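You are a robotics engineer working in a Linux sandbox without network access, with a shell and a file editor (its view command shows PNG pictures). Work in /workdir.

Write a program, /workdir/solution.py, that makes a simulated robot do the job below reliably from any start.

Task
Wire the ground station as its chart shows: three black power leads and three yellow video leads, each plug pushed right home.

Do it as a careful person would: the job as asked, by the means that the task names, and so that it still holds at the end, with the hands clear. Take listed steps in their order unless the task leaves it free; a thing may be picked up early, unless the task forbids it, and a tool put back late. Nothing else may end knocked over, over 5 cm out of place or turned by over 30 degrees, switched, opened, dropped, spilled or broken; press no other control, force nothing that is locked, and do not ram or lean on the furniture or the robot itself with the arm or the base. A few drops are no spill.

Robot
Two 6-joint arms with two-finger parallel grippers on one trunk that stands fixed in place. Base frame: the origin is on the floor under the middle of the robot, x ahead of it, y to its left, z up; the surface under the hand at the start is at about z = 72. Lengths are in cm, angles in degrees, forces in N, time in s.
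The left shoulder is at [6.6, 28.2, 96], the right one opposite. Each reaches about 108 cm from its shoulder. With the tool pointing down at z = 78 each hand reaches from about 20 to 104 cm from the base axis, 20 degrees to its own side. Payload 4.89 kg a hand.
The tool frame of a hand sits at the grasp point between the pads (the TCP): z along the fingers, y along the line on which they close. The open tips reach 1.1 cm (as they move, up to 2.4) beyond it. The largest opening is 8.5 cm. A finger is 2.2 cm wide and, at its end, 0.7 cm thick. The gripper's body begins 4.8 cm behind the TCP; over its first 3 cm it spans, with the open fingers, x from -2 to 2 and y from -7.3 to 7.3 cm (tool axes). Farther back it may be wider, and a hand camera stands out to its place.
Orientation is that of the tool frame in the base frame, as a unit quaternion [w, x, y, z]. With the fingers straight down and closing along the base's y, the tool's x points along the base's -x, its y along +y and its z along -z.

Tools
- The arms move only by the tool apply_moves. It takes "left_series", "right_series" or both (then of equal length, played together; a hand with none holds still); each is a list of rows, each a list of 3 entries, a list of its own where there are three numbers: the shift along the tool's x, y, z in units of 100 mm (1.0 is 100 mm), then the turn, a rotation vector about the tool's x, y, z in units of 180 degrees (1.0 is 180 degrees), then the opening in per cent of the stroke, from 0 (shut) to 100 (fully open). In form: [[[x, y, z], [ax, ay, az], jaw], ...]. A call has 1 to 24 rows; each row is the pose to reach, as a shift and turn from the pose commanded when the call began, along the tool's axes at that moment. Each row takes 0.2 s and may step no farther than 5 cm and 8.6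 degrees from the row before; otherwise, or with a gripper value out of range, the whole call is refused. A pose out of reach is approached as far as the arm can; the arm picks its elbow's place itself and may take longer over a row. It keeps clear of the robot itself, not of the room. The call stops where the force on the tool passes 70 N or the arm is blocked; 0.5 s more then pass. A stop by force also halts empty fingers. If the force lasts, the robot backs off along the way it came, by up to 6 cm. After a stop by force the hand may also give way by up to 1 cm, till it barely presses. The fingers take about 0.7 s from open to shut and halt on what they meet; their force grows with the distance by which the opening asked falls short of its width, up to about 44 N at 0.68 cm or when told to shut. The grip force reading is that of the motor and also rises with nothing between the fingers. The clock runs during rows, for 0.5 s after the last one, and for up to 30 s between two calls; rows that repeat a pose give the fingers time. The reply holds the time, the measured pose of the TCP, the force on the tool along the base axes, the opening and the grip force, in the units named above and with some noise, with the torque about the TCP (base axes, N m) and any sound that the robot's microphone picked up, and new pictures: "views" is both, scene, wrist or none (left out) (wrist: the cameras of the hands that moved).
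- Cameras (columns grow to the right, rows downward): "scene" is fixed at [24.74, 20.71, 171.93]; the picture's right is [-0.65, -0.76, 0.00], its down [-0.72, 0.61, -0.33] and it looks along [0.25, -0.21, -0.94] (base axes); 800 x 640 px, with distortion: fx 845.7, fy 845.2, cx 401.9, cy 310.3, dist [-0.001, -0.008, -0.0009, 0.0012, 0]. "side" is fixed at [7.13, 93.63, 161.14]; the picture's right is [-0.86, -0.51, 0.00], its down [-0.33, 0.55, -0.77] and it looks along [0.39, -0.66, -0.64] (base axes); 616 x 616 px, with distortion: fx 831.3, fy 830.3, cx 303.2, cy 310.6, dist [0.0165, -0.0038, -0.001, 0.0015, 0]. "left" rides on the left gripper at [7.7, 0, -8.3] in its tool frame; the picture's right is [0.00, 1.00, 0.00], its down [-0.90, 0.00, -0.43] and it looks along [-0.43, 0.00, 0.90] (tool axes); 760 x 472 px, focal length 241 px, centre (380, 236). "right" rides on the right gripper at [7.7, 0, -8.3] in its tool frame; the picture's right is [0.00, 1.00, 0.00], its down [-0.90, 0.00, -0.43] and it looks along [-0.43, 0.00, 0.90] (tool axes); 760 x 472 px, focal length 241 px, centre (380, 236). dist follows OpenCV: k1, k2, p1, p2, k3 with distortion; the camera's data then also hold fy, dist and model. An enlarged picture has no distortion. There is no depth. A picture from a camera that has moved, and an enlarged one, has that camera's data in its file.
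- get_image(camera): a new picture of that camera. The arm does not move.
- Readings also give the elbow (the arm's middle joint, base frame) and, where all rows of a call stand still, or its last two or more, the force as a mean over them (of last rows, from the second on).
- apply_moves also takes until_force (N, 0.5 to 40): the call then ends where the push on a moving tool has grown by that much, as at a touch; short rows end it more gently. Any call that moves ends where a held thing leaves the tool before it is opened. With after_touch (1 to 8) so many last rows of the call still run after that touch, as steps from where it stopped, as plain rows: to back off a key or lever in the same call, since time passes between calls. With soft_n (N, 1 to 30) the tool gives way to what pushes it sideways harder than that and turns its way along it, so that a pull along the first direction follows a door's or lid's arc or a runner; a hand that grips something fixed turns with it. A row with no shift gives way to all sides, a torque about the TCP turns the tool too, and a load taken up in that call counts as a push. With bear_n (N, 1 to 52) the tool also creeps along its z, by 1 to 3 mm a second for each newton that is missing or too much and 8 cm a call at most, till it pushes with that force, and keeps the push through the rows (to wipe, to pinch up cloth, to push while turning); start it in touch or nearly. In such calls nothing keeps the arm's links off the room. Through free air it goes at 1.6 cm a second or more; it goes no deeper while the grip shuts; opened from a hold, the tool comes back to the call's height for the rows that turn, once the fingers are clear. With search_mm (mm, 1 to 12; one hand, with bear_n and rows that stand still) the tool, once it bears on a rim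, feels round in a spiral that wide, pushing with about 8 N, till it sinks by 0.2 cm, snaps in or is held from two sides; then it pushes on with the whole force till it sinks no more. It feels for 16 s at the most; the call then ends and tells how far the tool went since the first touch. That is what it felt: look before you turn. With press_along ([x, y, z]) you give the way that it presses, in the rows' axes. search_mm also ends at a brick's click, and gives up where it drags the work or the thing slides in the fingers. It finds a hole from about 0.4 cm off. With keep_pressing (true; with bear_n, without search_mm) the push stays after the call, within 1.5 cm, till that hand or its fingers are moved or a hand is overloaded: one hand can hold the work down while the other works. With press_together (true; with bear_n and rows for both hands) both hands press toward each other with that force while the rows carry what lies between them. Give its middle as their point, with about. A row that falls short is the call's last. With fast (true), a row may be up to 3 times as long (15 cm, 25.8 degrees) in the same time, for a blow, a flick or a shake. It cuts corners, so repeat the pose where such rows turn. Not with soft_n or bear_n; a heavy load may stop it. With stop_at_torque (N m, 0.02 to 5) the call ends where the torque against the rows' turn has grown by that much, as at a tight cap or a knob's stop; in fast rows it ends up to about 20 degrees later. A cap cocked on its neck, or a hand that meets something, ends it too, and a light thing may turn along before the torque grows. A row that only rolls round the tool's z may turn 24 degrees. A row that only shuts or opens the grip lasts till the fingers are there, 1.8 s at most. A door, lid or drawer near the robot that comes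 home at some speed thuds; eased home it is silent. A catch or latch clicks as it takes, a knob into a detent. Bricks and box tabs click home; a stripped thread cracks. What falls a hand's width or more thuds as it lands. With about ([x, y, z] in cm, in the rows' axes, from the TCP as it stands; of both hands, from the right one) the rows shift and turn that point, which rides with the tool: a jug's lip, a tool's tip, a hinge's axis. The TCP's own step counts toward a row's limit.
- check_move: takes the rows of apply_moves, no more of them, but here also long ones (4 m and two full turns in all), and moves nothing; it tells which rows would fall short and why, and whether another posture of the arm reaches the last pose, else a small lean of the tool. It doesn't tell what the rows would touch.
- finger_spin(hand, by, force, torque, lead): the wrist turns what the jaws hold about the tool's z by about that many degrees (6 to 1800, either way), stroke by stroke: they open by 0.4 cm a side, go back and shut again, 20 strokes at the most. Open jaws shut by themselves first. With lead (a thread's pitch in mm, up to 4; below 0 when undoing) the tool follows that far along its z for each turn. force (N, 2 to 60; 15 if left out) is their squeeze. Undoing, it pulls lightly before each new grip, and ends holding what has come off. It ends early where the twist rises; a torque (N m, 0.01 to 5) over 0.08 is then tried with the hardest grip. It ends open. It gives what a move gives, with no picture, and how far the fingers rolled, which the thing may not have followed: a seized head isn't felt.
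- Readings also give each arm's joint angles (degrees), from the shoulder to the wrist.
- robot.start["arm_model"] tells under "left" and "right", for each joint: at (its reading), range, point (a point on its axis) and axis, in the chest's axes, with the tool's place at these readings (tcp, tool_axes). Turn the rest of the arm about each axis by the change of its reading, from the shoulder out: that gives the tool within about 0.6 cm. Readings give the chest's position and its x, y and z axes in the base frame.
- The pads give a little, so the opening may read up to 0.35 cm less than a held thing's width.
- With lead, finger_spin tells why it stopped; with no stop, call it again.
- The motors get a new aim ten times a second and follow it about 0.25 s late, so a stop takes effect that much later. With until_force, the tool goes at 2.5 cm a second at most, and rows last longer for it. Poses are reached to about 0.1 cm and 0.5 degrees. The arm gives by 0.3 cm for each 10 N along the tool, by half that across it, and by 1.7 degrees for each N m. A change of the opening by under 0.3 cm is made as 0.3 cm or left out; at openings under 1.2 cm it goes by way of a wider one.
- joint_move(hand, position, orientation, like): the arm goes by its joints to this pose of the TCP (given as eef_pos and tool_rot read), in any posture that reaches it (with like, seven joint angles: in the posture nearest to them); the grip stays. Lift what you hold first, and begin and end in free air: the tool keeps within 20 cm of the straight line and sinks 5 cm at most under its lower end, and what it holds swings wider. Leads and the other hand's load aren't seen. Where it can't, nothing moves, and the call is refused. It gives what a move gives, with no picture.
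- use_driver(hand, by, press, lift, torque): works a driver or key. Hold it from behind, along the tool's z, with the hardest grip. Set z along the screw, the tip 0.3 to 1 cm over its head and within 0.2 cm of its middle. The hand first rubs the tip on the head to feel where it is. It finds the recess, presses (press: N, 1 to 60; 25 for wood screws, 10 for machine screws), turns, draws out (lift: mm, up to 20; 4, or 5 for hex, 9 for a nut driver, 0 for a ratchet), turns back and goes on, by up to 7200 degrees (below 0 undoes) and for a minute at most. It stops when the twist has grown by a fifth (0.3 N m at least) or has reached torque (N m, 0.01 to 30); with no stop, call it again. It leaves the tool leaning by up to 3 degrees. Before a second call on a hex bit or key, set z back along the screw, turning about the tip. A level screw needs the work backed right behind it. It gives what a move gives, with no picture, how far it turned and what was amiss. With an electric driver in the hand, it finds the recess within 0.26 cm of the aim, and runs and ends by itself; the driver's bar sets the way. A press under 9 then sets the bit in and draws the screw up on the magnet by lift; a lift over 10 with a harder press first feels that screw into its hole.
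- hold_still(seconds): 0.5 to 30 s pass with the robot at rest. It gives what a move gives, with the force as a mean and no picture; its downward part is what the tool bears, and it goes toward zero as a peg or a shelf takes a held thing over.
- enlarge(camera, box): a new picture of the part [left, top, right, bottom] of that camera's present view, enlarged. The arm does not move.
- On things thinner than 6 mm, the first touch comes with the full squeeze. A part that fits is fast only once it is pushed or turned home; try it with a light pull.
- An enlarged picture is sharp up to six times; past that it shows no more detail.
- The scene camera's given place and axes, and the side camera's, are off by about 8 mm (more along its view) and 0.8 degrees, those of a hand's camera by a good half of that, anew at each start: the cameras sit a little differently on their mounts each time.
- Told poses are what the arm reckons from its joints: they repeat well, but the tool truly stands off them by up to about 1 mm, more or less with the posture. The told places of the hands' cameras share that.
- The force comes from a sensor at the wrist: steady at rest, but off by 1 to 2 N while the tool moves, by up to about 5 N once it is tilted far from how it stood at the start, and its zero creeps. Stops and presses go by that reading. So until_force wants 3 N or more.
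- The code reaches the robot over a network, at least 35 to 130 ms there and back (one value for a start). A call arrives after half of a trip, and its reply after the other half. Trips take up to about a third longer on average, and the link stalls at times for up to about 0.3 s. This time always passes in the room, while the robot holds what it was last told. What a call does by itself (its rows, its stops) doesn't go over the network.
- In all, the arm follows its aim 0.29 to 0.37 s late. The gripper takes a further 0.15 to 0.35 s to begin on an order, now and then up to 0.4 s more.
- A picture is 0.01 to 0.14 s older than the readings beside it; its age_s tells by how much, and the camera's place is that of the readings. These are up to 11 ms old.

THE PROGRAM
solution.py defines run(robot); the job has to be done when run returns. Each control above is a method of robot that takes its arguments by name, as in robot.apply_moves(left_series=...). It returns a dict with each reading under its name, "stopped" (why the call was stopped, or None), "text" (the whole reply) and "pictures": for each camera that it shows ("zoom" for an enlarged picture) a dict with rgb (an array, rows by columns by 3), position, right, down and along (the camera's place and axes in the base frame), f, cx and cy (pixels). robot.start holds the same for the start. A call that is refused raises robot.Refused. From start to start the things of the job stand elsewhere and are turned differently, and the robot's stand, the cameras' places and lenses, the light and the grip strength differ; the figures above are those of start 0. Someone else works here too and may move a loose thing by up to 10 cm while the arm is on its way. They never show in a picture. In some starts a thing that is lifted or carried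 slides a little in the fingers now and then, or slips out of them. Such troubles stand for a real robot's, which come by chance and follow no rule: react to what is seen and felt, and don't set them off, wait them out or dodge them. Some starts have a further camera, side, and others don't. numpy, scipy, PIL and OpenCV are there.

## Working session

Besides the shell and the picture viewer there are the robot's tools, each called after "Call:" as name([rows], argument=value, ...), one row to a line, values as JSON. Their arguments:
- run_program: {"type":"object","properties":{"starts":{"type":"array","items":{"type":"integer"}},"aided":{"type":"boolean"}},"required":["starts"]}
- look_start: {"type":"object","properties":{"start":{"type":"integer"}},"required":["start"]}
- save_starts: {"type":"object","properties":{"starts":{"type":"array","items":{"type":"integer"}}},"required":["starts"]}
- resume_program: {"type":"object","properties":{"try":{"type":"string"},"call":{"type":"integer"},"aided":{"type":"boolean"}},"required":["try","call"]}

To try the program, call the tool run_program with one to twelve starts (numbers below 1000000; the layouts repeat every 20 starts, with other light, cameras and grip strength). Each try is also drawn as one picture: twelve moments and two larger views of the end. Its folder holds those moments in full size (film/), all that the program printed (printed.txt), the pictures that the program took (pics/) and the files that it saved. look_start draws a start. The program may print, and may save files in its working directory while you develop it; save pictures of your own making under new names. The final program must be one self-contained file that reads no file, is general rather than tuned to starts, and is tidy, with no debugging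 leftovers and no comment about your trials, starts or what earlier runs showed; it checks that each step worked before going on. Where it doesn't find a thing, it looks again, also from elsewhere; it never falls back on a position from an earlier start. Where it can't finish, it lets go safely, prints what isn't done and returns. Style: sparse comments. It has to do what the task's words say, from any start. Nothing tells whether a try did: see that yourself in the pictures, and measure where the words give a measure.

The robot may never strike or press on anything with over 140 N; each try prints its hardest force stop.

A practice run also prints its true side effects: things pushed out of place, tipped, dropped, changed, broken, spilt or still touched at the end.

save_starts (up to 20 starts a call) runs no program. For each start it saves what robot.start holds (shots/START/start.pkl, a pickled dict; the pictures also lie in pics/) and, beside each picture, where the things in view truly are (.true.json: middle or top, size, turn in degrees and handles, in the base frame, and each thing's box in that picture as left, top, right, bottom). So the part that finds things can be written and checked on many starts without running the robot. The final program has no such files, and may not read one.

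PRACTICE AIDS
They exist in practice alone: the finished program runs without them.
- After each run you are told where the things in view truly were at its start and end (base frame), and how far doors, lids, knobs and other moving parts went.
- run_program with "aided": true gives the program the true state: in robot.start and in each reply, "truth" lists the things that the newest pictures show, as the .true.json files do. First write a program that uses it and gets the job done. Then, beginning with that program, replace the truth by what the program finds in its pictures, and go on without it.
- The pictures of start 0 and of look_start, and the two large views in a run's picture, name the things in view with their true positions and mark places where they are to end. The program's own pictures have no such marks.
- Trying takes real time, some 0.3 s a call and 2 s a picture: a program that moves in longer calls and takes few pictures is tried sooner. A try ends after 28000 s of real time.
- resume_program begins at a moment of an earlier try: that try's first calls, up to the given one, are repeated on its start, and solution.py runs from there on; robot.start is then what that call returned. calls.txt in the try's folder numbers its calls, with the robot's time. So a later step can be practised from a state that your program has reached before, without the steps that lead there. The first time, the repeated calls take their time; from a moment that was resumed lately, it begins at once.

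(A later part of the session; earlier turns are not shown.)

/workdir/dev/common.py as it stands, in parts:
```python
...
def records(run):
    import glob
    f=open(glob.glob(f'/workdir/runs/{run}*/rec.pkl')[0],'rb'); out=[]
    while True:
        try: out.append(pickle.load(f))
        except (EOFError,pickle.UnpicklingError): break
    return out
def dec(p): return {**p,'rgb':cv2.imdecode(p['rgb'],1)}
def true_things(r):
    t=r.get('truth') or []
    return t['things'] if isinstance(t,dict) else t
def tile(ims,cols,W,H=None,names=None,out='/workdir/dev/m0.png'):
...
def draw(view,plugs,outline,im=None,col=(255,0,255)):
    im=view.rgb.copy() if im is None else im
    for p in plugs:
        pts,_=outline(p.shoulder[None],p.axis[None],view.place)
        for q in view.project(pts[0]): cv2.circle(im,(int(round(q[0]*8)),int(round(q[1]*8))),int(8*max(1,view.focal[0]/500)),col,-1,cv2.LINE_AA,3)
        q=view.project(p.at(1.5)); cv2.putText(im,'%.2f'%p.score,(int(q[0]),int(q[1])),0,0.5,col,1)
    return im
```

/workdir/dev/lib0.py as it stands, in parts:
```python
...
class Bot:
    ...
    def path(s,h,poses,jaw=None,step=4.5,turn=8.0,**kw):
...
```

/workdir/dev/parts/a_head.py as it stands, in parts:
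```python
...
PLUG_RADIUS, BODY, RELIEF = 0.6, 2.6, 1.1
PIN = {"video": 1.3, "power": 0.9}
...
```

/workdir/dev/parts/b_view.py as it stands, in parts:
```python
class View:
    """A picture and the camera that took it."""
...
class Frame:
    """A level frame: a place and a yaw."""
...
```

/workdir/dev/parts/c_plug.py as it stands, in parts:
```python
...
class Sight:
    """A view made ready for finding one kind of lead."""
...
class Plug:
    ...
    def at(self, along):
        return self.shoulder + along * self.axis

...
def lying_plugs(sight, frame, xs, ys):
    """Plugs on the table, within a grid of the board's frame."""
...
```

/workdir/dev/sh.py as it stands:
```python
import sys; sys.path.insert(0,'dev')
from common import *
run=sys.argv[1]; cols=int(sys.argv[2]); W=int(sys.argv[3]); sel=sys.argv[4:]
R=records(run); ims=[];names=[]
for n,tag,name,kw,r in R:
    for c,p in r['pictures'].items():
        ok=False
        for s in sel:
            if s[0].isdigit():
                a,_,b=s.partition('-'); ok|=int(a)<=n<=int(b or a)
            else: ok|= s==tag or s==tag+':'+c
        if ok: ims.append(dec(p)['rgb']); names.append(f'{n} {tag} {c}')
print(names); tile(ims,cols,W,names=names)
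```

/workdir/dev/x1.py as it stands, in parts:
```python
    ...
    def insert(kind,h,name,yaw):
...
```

View /workdir/start0/pics/000_scene.png

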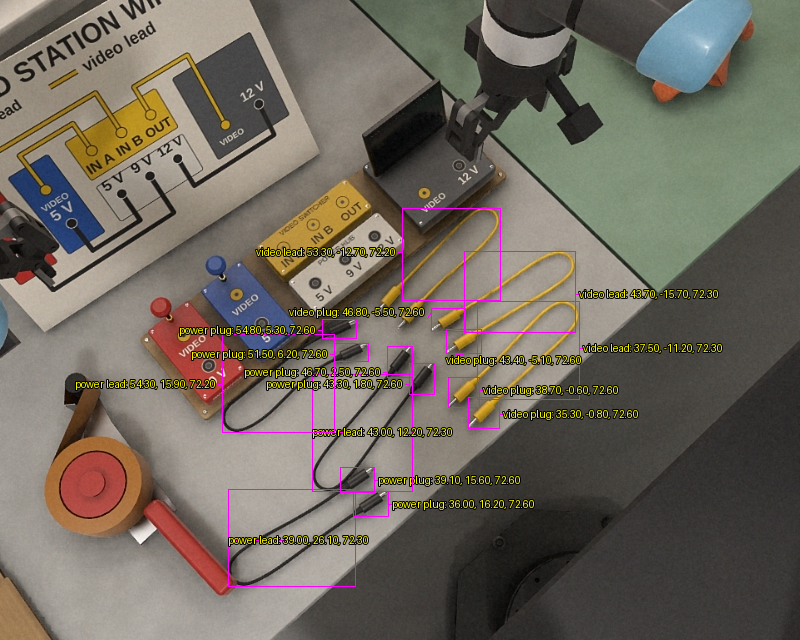

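```bash
cd /workdir; python dev/sh.py 009_start4 3 520 table pick; cat dev/t4.py; ls runs/009_start4; cat runs/009_start4/printed.txt | head -60
```

```text
['29 table left', '30 table scene', '32 pick zoom', '95 table left', '96 table scene', '98 pick zoom', '160 table left', '161 table scene', '163 pick zoom']
import sys,time; sys.path.insert(0,'dev')
from common import *
exec(''.join(open('dev/parts/'+f).read() for f in('a_head.py','b_view.py','c_board.py','c_plug.py','d_arms.py')))
ims=[]
for run,kind in(('006','video'),('009_start8','power'),('009_start4','power')):
    R=records(run); cal=[r[3] for r in R if r[2]=='note:cal'][0]
    vs=[]; 
    for i,(n,tag,name,kw,r) in enumerate(R):
        if tag=='air' and name=='enlarge':
            h=kw['camera']; vs.append(Sight(View(dec(r['pictures']['zoom']),cal['mount'][h]),kind))
            spot=Frame(*cal['boards'][h]).at(-15,0,5)
            if len(vs)==2:
                t=time.time(); p=hanging_plug(vs,spot+UP*2); dt=time.time()-t
                T=min([t for t in true_things(R[i+1][4]) if 'plug' in t['name']],key=lambda t:np.linalg.norm(t['centre']-spot))
                c=p.at(-(BODY+RELIEF-PIN[kind])/2)
                print(run,n,h,round(p.score,2),(c-T['centre']).round(2),round(angle_between(p.axis,-UP),1),T['tilt'],round(dt,1),end=' ')
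            if len(vs)==3:
                q=refine(p,vs,np.eye(3),np.eye(3)[:2]); c=q.at(-(BODY+RELIEF-PIN[kind])/2)
                print('->',round(q.score,2),(c-T['centre']).round(2),round(angle_between(q.axis,-UP),1),[round(float(s.score(q.shoulder,q.axis)[0]),2) for s in vs])
                ims+=[draw(s.view,[q],outline) for s in vs]; vs=[]
tile(ims[:3]+ims[12:21],3,560)
calls.txt
film
film.png
pics
printed.txt
rec.pkl
solution.py
left [11, 8, 10, 10, 10, 10] [55.24  4.35 75.43] -0.02 [ 0.04 -0.03  0.53] [-0.02  0.09  0.22] 0.05300212081471674
right [12, 10, 11, 11, 9, 8] [55.29  4.54 75.52] -0.14 [0.07 0.16 0.23] [-0.12 -0.12  0.57] 0.05479373887166455
LEAD power blue 5 V hub 5 V 58.1 46
   picked [31.5 18.8 72.6] 70.70995378081119 1.2
   hang 82.2 [41.6, 2.0, 80.5] 5 120.0
   hang 85.4 [41.6, 2.0, 80.5] 5 120.0
   hang 88.4 [41.6, 2.0, 80.5] 5 120.0
   took right 1.23
   hang 91.5 [41.5, 2.0, 80.5] 1 120.0
   hang 100.6 [41.5, 6.9, 82.8] 8 176.0
   hang 103.8 [41.5, 6.9, 82.8] 8 176.0
   hang 106.8 [41.5, 6.9, 82.8] 8 176.0
   took left 1.23
   hang 110.2 [41.6, 6.9, 82.8] 7 177.0
   socket [ 0.   -0.01  0.  ]
   off [0, 0, 0]
   [74 apply_moves t=124.3] the right tool went since the first touch: [-0.02, -0.02, -0.81] | heard: snap | stopped in row 3 (right hand): it sank and bears again, or is held from two sides; the commanded pose is now the measured one
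   end [ 0.18 -0.02  0.01] [ 0.8 -0.3  1.5] 1.23
   true [([55.3, 9.3, 76.8], 3)] [55.3   9.34 75.52]
   socket None
   off [0.2, 0, 0]
   [86 apply_moves t=151.9] the left tool went since the first touch: [-0.31, 0.06, -0.78] | heard: snap | stopped in row 3 (left hand): it sank and bears again, or is held from two sides; the commanded pose is now the measured one
   end [ 0.21  0.05 -0.02] [-0.9 -0.7  3.4] 1.23
   true [([55.7, 17.5, 76.8], 2)] [55.45 17.35 75.43]
LEAD power red 9 V hub 9 V 161.9 218
   picked [38.5 10.6 72.6] 98.53076560994805 1.23
   hang 188.5 [42.0, 2.1, 80.6] 5 113.0
   hang 191.8 [41.8, 1.9, 80.6] 4 112.0
   hang 194.8 [41.8, 1.9, 80.6] 4 112.0
   took right 1.23
   hang 197.9 [41.8, 1.9, 80.6] 2 112.0
   hang 207.0 [42.0, 7.2, 82.8] 8 -179.0
   hang 210.2 [42.0, 7.2, 82.8] 8 -179.0
   hang 213.2 [42.0, 7.2, 82.8] 8 -179.0
   took left 1.23
   hang 216.6 [42.1, 7.2, 82.7] 6 -178.0
   socket [ 0.01 -0.    0.  ]
   off [-0.2, 0.1, 0]
   [140 apply_moves t=232.4] the right tool went since the first touch: [0.23, -0.2, -1.0] | heard: snap | stopped in row 3 (right hand): it sank and bears again, or is held from two sides; the commanded pose is now the measured one
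   end [ 0.2  -0.03 -0.08] [-0.3 -0.5  1.4] 1.23
   true [([55.4, 4.5, 76.8], 1)] [55.29  4.54 75.52]
   socket None
   off [0, 0.3, 0]
   [152 apply_moves t=256.7] the left tool went since the first touch: [0.02, -0.24, -1.0] | heard: snap | stopped in row 3 (left hand): it sank and bears again, or is held from two sides; the commanded pose is now the measured one
   end [0.22 0.05 0.09] [-4.6 -1.3  3.7] 1.23
   true [([55.7, 25.5, 76.8], 2)] [55.45 25.35 75.43]
LEAD power hub 12 V monitor 12 V 265.0 347
   picked [45.5  7.2 72.6] 84.55966796899442 1.23
   hang 290.3 [42.4, 1.9, 80.6] 3 115.0
   hang 293.5 [42.2, 1.8, 80.6] 3 115.0
   hang 296.5 [42.2, 1.8, 80.6] 3 115.0
   took right 1.23
   hang 300.0 [42.2, 1.8, 80.6] 1 115.0
   hang 309.1 [41.8, 7.0, 82.8] 6 -180.0
   hang 312.4 [41.8, 7.0, 82.8] 6 -180.0
   hang 315.3 [41.8, 7.0, 82.8] 6 -180.0
   took left 1.23
   hang 318.4 [41.9, 7.1, 82.8] 5 -179.0
   socket [-0. -0.  0.]
   off [0.25, -0.25, 0]
```

View /workdir/dev/m0.png

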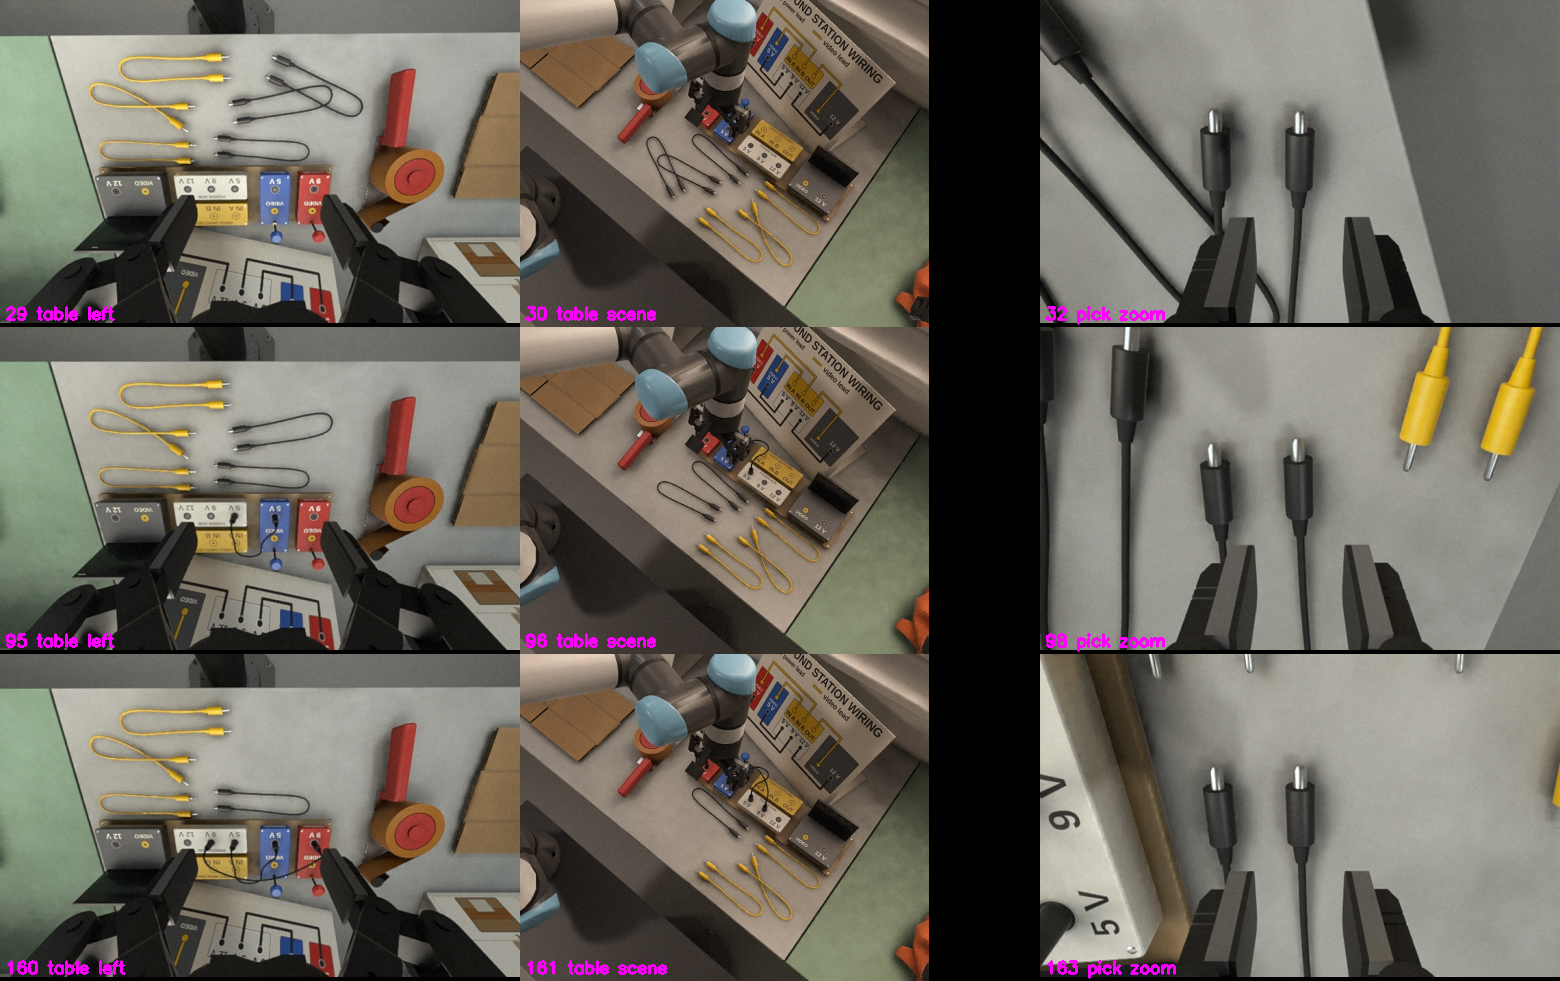

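```bash
cd /workdir; cat > dev/t5.py <<'E'
import sys,time; sys.path.insert(0,'dev')
from common import *
exec(''.join(open('dev/parts/'+f).read() for f in('a_head.py','b_view.py','c_board.py','c_plug.py','d_arms.py')))
ims=[]
for run in('006','009_start8','009_start4'):
    R=records(run); cal=[r[3] for r in R if r[2]=='note:cal'][0]
    for i,(n,tag,name,kw,r) in enumerate(R):
        if tag in('table','pick') and name in('enlarge','get_image') and kw['camera']!='scene':
            h=kw['camera']; v=View(dec(list(r['pictures'].values())[0]),cal['mount'][h]); B=Frame(*cal['boards'][h])
            im=v.rgb.copy()
            for kind in PIN:
                t=time.time(); P=lying_plugs(Sight(v,kind),B,np.arange(-30,-4,.2),np.arange(-35,35,.2)); dt=time.time()-t
                if tag=='table': T={k:[t for t in true_things(r) if t['name']==k+' plug' and t['centre'][2]<73.5] for k in PIN}
                out=[]
                for p in P:
                    c=p.at(-(BODY+RELIEF-PIN[kind])/2)
                    d=min([np.array(t['centre'])-c for t in T[kind]],key=np.linalg.norm,default=np.ones(3)*9)
                    out.append('%.2f:%.2f'%(p.score,np.linalg.norm(d[:2])))
                print(run,n,tag,kind,len(T[kind]),out,round(dt,2))
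                draw(v,P,outline,im)
            ims.append(im)
tile(ims[0:2]+ims[2:4]+ims[-12:-10]+ims[-6:-4],2,760)
E
python dev/t5.py
```

```text
006 29 table video 4 ['0.71:5.73', '0.61:9.28', '0.50:0.15', '0.49:0.09', '0.47:9.34'] 0.18
006 29 table power 6 ['0.97:0.15', '0.95:0.15', '0.92:0.20', '0.92:0.16', '0.91:0.17', '0.62:6.44', '0.58:15.67', '0.56:0.99', '0.56:0.87', '0.52:12.96'] 0.45
006 32 pick video 4 ['0.73:0.20', '0.63:0.62'] 0.09
006 32 pick power 6 ['0.73:25.93', '0.72:25.40', '0.69:25.12', '0.66:26.80', '0.65:23.44', '0.53:24.81', '0.52:21.55', '0.51:27.94', '0.50:18.46', '0.47:19.81'] 0.2
006 95 table video 2 ['0.72:5.77', '0.64:0.15', '0.58:9.28'] 0.14
006 95 table power 6 ['0.98:0.13', '0.95:0.12', '0.94:0.13', '0.91:0.17', '0.91:0.14', '0.61:6.38', '0.60:0.85', '0.58:15.72', '0.55:0.94', '0.50:12.73'] 0.46
006 98 pick video 2 ['1.00:0.16', '1.00:0.22', '0.97:5.68', '0.54:1.30'] 0.12
006 98 pick power 6 ['0.71:15.50', '0.70:17.00', '0.68:16.45', '0.67:14.74', '0.64:14.97', '0.59:13.33', '0.53:14.10'] 0.31
006 160 table video 0 ['0.75:12.73', '0.60:12.73'] 0.12
006 160 table power 6 ['0.97:0.14', '0.96:0.14', '0.92:0.15', '0.91:0.14', '0.91:0.17', '0.60:6.47', '0.54:0.71', '0.51:15.78', '0.47:1.11'] 0.47
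009_start8 29 table video 4 ['0.74:4.51', '0.72:0.41', '0.63:7.63', '0.62:11.36', '0.57:8.12'] 0.32
009_start8 29 table power 6 ['0.79:0.22', '0.69:0.23', '0.66:0.19', '0.61:0.35', '0.60:11.74', '0.58:8.89', '0.58:6.05', '0.56:10.32', '0.51:6.05', '0.48:15.63', '0.48:13.13'] 0.47
009_start8 32 pick video 4 [] 0.03
009_start8 32 pick power 6 ['0.88:0.13', '0.78:8.30', '0.68:0.54', '0.68:6.70', '0.55:7.40', '0.48:7.47'] 0.37
009_start8 95 table video 4 ['0.70:4.52', '0.67:7.64', '0.63:0.34', '0.56:8.39', '0.53:11.38', '0.49:9.23'] 0.28
009_start8 95 table power 4 ['0.80:0.25', '0.72:0.23', '0.61:10.38', '0.61:0.33', '0.59:10.19', '0.55:10.46', '0.54:10.53', '0.49:11.35', '0.48:11.75', '0.48:13.98', '0.47:12.52'] 0.46
009_start8 98 pick video 4 [] 0.03
009_start8 98 pick power 4 ['0.78:0.31', '0.69:8.58', '0.69:6.40', '0.68:7.62', '0.66:0.86', '0.65:0.47', '0.64:7.47', '0.63:1.09', '0.62:7.52', '0.61:0.77', '0.49:4.34'] 0.39
009_start8 160 table video 4 ['0.71:7.64', '0.70:4.48', '0.60:0.42', '0.52:8.54', '0.46:11.12'] 0.3
009_start8 160 table power 2 ['0.71:0.27', '0.59:11.64', '0.55:10.34', '0.55:19.77', '0.53:1.11', '0.53:21.43', '0.50:19.87', '0.50:9.27', '0.49:13.98', '0.46:15.59'] 0.46
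009_start8 163 pick video 4 [] 0.03
009_start8 163 pick power 2 ['0.87:0.10', '0.79:0.08', '0.76:8.39', '0.72:7.16', '0.64:5.78', '0.58:7.36', '0.56:1.13', '0.52:4.25', '0.50:7.80', '0.48:0.89', '0.45:3.19'] 0.25
009_start4 29 table video 4 ['0.99:0.28', '0.99:0.48', '0.94:0.39', '0.94:0.47', '0.89:3.96', '0.68:7.38'] 0.41
009_start4 29 table power 6 ['0.83:0.13', '0.80:0.12', '0.80:0.14', '0.71:0.07', '0.71:0.10', '0.65:0.16', '0.57:0.77', '0.53:11.71', '0.49:9.40'] 0.44
009_start4 32 pick video 4 [] 0.02
009_start4 32 pick power 6 ['0.94:0.12', '0.88:0.14', '0.80:7.88', '0.67:0.96', '0.66:5.15', '0.62:7.12', '0.61:6.12', '0.60:6.72', '0.53:2.80', '0.53:1.19'] 0.37
009_start4 95 table video 4 ['1.00:0.30', '0.99:0.48', '0.98:0.37', '0.95:0.47', '0.89:3.96', '0.79:7.41', '0.57:7.47'] 0.43
009_start4 95 table power 4 ['0.81:0.12', '0.80:0.12', '0.79:0.11', '0.64:0.17', '0.53:11.66', '0.50:11.91', '0.46:12.42'] 0.46
009_start4 98 pick video 4 ['1.00:0.22', '1.00:0.25', '0.53:1.42'] 0.09
009_start4 98 pick power 4 ['0.94:0.14', '0.94:0.16', '0.81:0.51', '0.79:7.85', '0.72:6.18', '0.67:7.40', '0.66:7.06', '0.62:8.28'] 0.31
009_start4 160 table video 4 ['1.00:0.51', '0.96:0.39', '0.96:0.37', '0.92:0.53', '0.90:3.98', '0.68:7.43', '0.58:7.44'] 0.46
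009_start4 160 table power 2 ['0.80:0.13', '0.61:0.16', '0.60:11.70', '0.52:19.27'] 0.42
009_start4 163 pick video 4 [] 0.03
009_start4 163 pick power 2 ['0.93:0.13', '0.93:0.20', '0.71:7.91', '0.67:7.19', '0.63:6.81', '0.63:8.01', '0.61:6.38', '0.60:5.16'] 0.29
```

View /workdir/dev/m0.png

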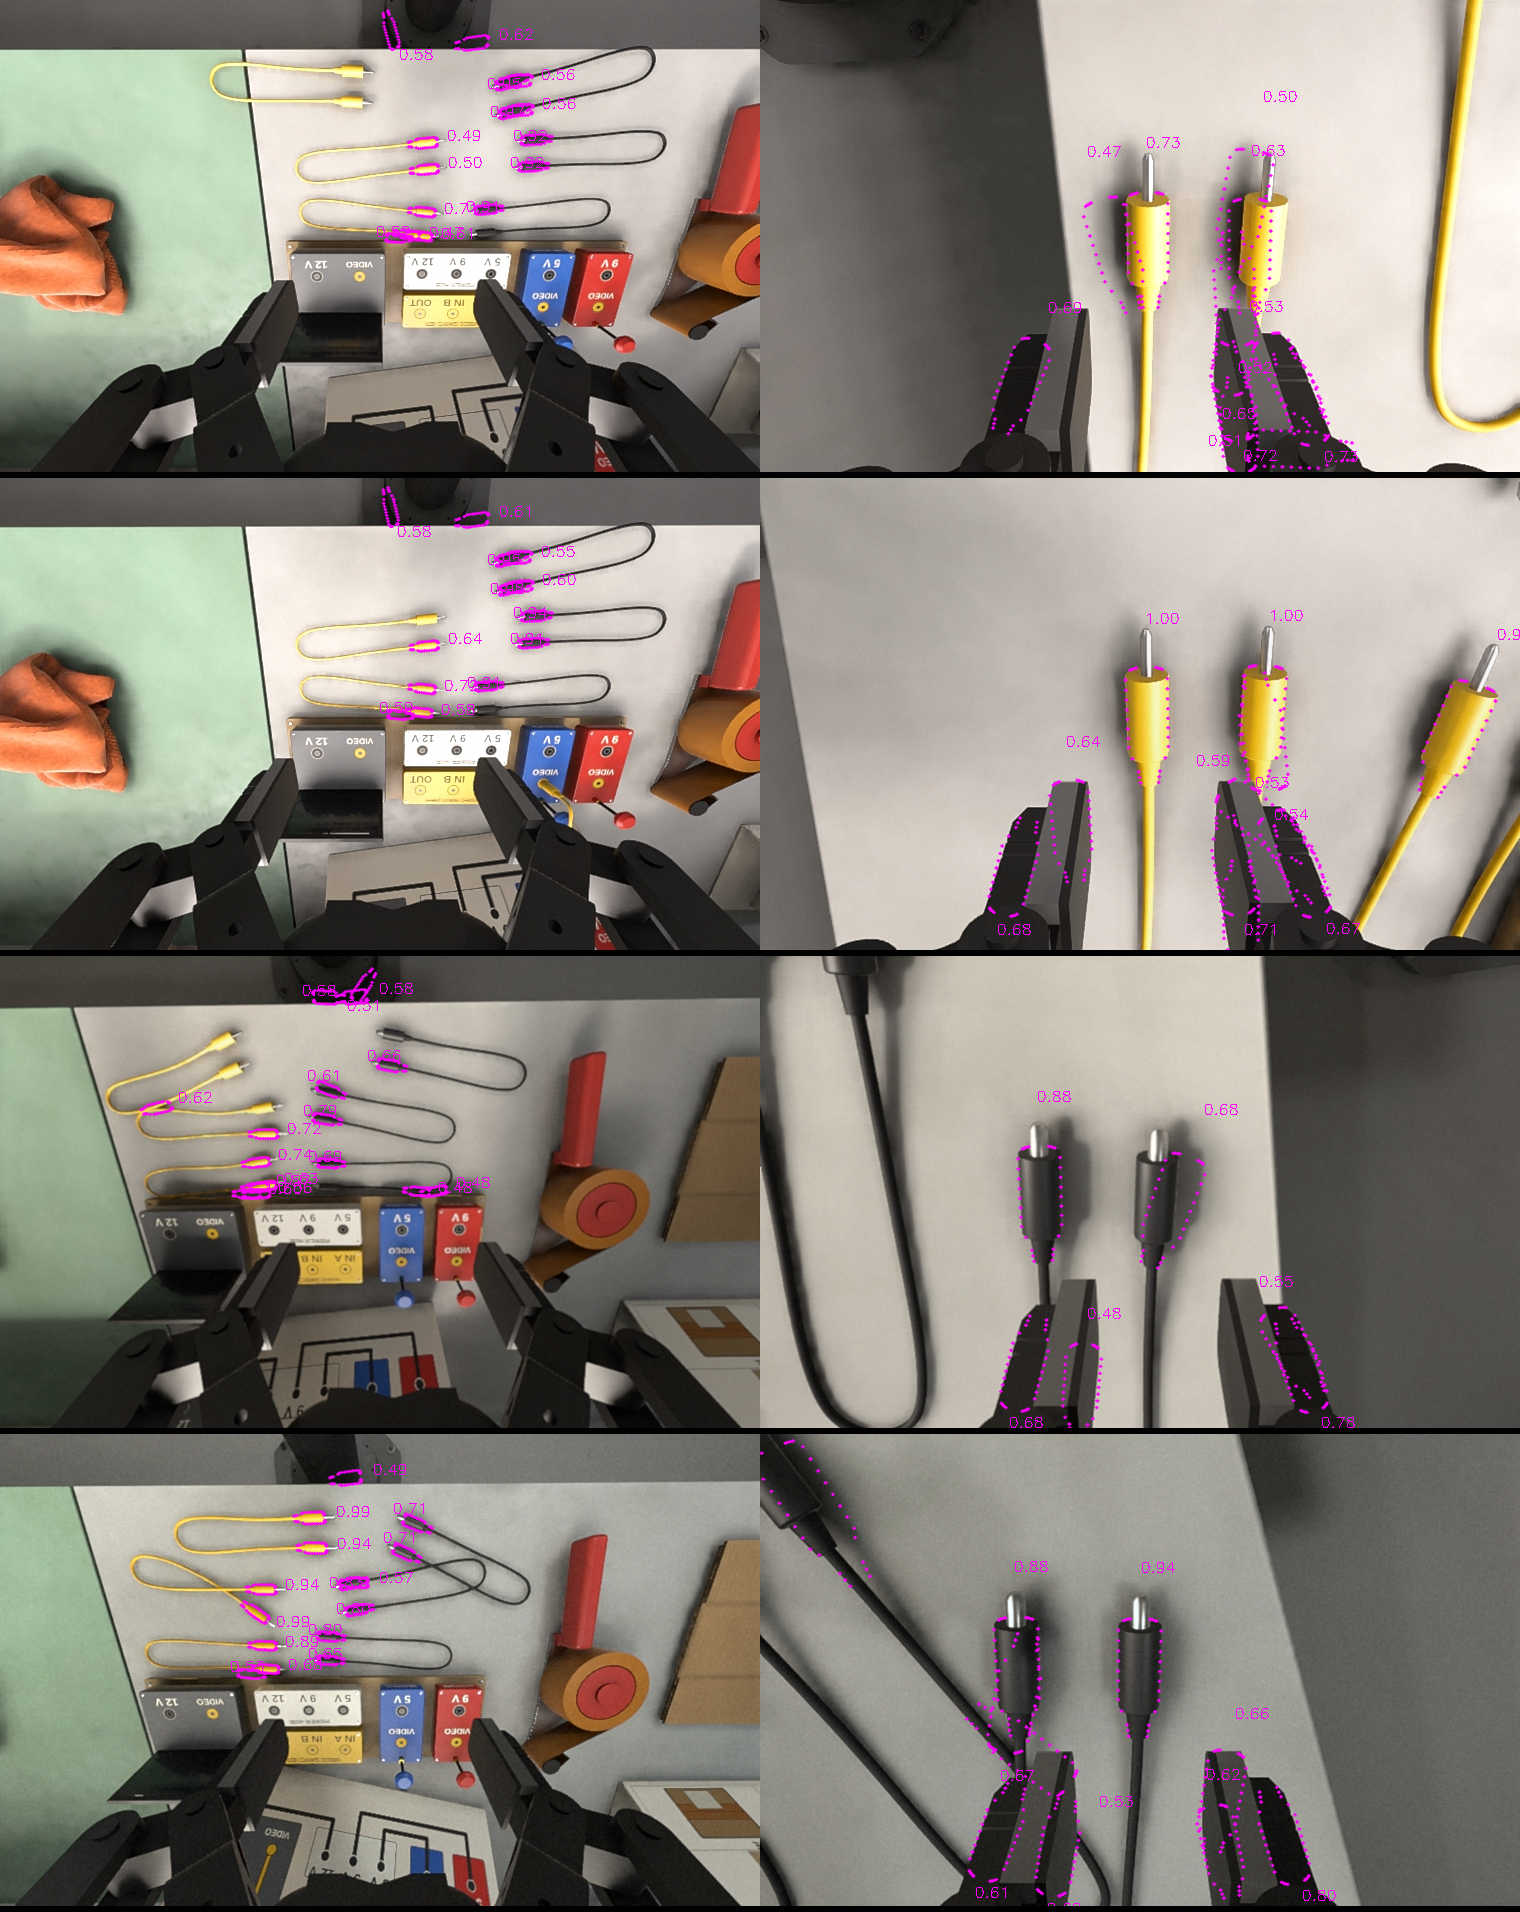

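```bash
cd /workdir; python dev/sh.py 009_start8 4 400 air:zoom held:zoom ins:zoom | head -c 900; python - <<'E'
import cv2
im=cv2.imread('dev/m0.png'); cv2.imwrite('dev/m0.png',im[:252*5])
import sys; sys.path.insert(0,'dev')
from common import *
from scipy.spatial.transform import Rotation
R=records('009_start8')
for n,tag,name,kw,r in R:
    if tag=='pick' and name=='apply_moves':
        w,x,y,z=r['left_tool_rot']; M=Rotation.from_quat([x,y,z,w]).as_matrix()
        print(n,r['left_eef_pos'],np.degrees(np.arctan2(-M[0,1],M[1,1])).round(),r['left_joint angles'],r['left_gripper_width'])
print(R[5][4].keys())
E
```

```text
['39 air zoom', '42 air zoom', '47 air zoom', '49 held zoom', '56 air zoom', '59 air zoom', '64 air zoom', '66 held zoom', '72 ins zoom', '77 ins zoom', '84 ins zoom', '89 ins zoom', '105 air zoom', '108 air zoom', '113 air zoom', '115 held zoom', '122 air zoom', '125 air zoom', '130 air zoom', '132 held zoom', '138 ins zoom', '143 ins zoom', '150 ins zoom', '155 ins zoom', '170 air zoom', '173 air zoom', '178 air zoom', '180 held zoom', '187 air zoom', '190 air zoom', '195 air zoom', '197 held zoom', '203 ins zoom', '208 ins zoom', '215 ins zoom', '220 ins zoom']
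33 [45.83, 16.42, 74.53] 82.0 [16.3, 26.1, 0.0, 128.7, 154.8, 90.0, 98.2] 2.56
34 [45.82, 16.42, 74.53] 82.0 [16.3, 26.1, 0.0, 128.7, 154.8, 90.0, 98.2] 1.24
35 [45.82, 16.34, 111.54] 82.0 [16.4, -5.0, 0.0, 98.8, 93.8, 90.0, 98.3] 1.24
36 [53.57, 8.56, 113.29] -48.0 [15.7, -3.0, 0.0, 104.5, 125.5, 75.9, -28.8] 1.24
37 [54.3, 7.82, 113.43] -61.0 [13.1, -1.5, 0.0, 102.9, 122.8, 68.4, -43.2] 1.24
99 [52.18, 7.85, 74.56] 79.0 [22.9, 34.1, 0.0, 111.7, 145.6, 89.7, 101.7] 2.56
100 [52.19, 7.85, 74.56] 79.0 [22.9, 34.1, 0.0, 111.7, 145.7, 89.7, 101.7] 1.24
101 [52.18, 7.76, 111.53] 79.0 [22.9, 9.2, 0.0, 84.1, 93.1, 89.7, 101.7] 1.24
102 [54.23, 7.89, 113.38] -50.0 [15.6, -1.9, 0.0, 103.4, 125.5, 74.5, -31.7] 1.24
103 [54.32, 7.87, 113.52] -60.0 [13.2, -1.5, 0.0, 102.8, 122.6, 68.8, -43.0] 1.24
164 [61.65, 7.26, 74.53] 87.0 [20.2, 41.4, 0.0, 96.6, 137.7, 90.1, 107.4] 2.65
165 [61.64, 7.27, 74.53] 87.0 [20.2, 41.3, 0.0, 96.6, 137.8, 90.1, 107.4] 1.24
166 [61.38, 7.22, 111.56] 87.0 [20.4, 20.4, 0.0, 69.7, 90.2, 90.1, 107.5] 1.24
167 [55.15, 7.77, 113.28] -44.0 [17.0, -0.4, 0.0, 101.8, 125.8, 78.1, -24.5] 1.24
168 [54.36, 7.82, 113.45] -60.0 [13.3, -1.5, 0.0, 102.8, 122.9, 68.8, -42.5] 1.24
dict_keys(['stopped', 'text', 'taken', 'truth', 'pictures'])
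```

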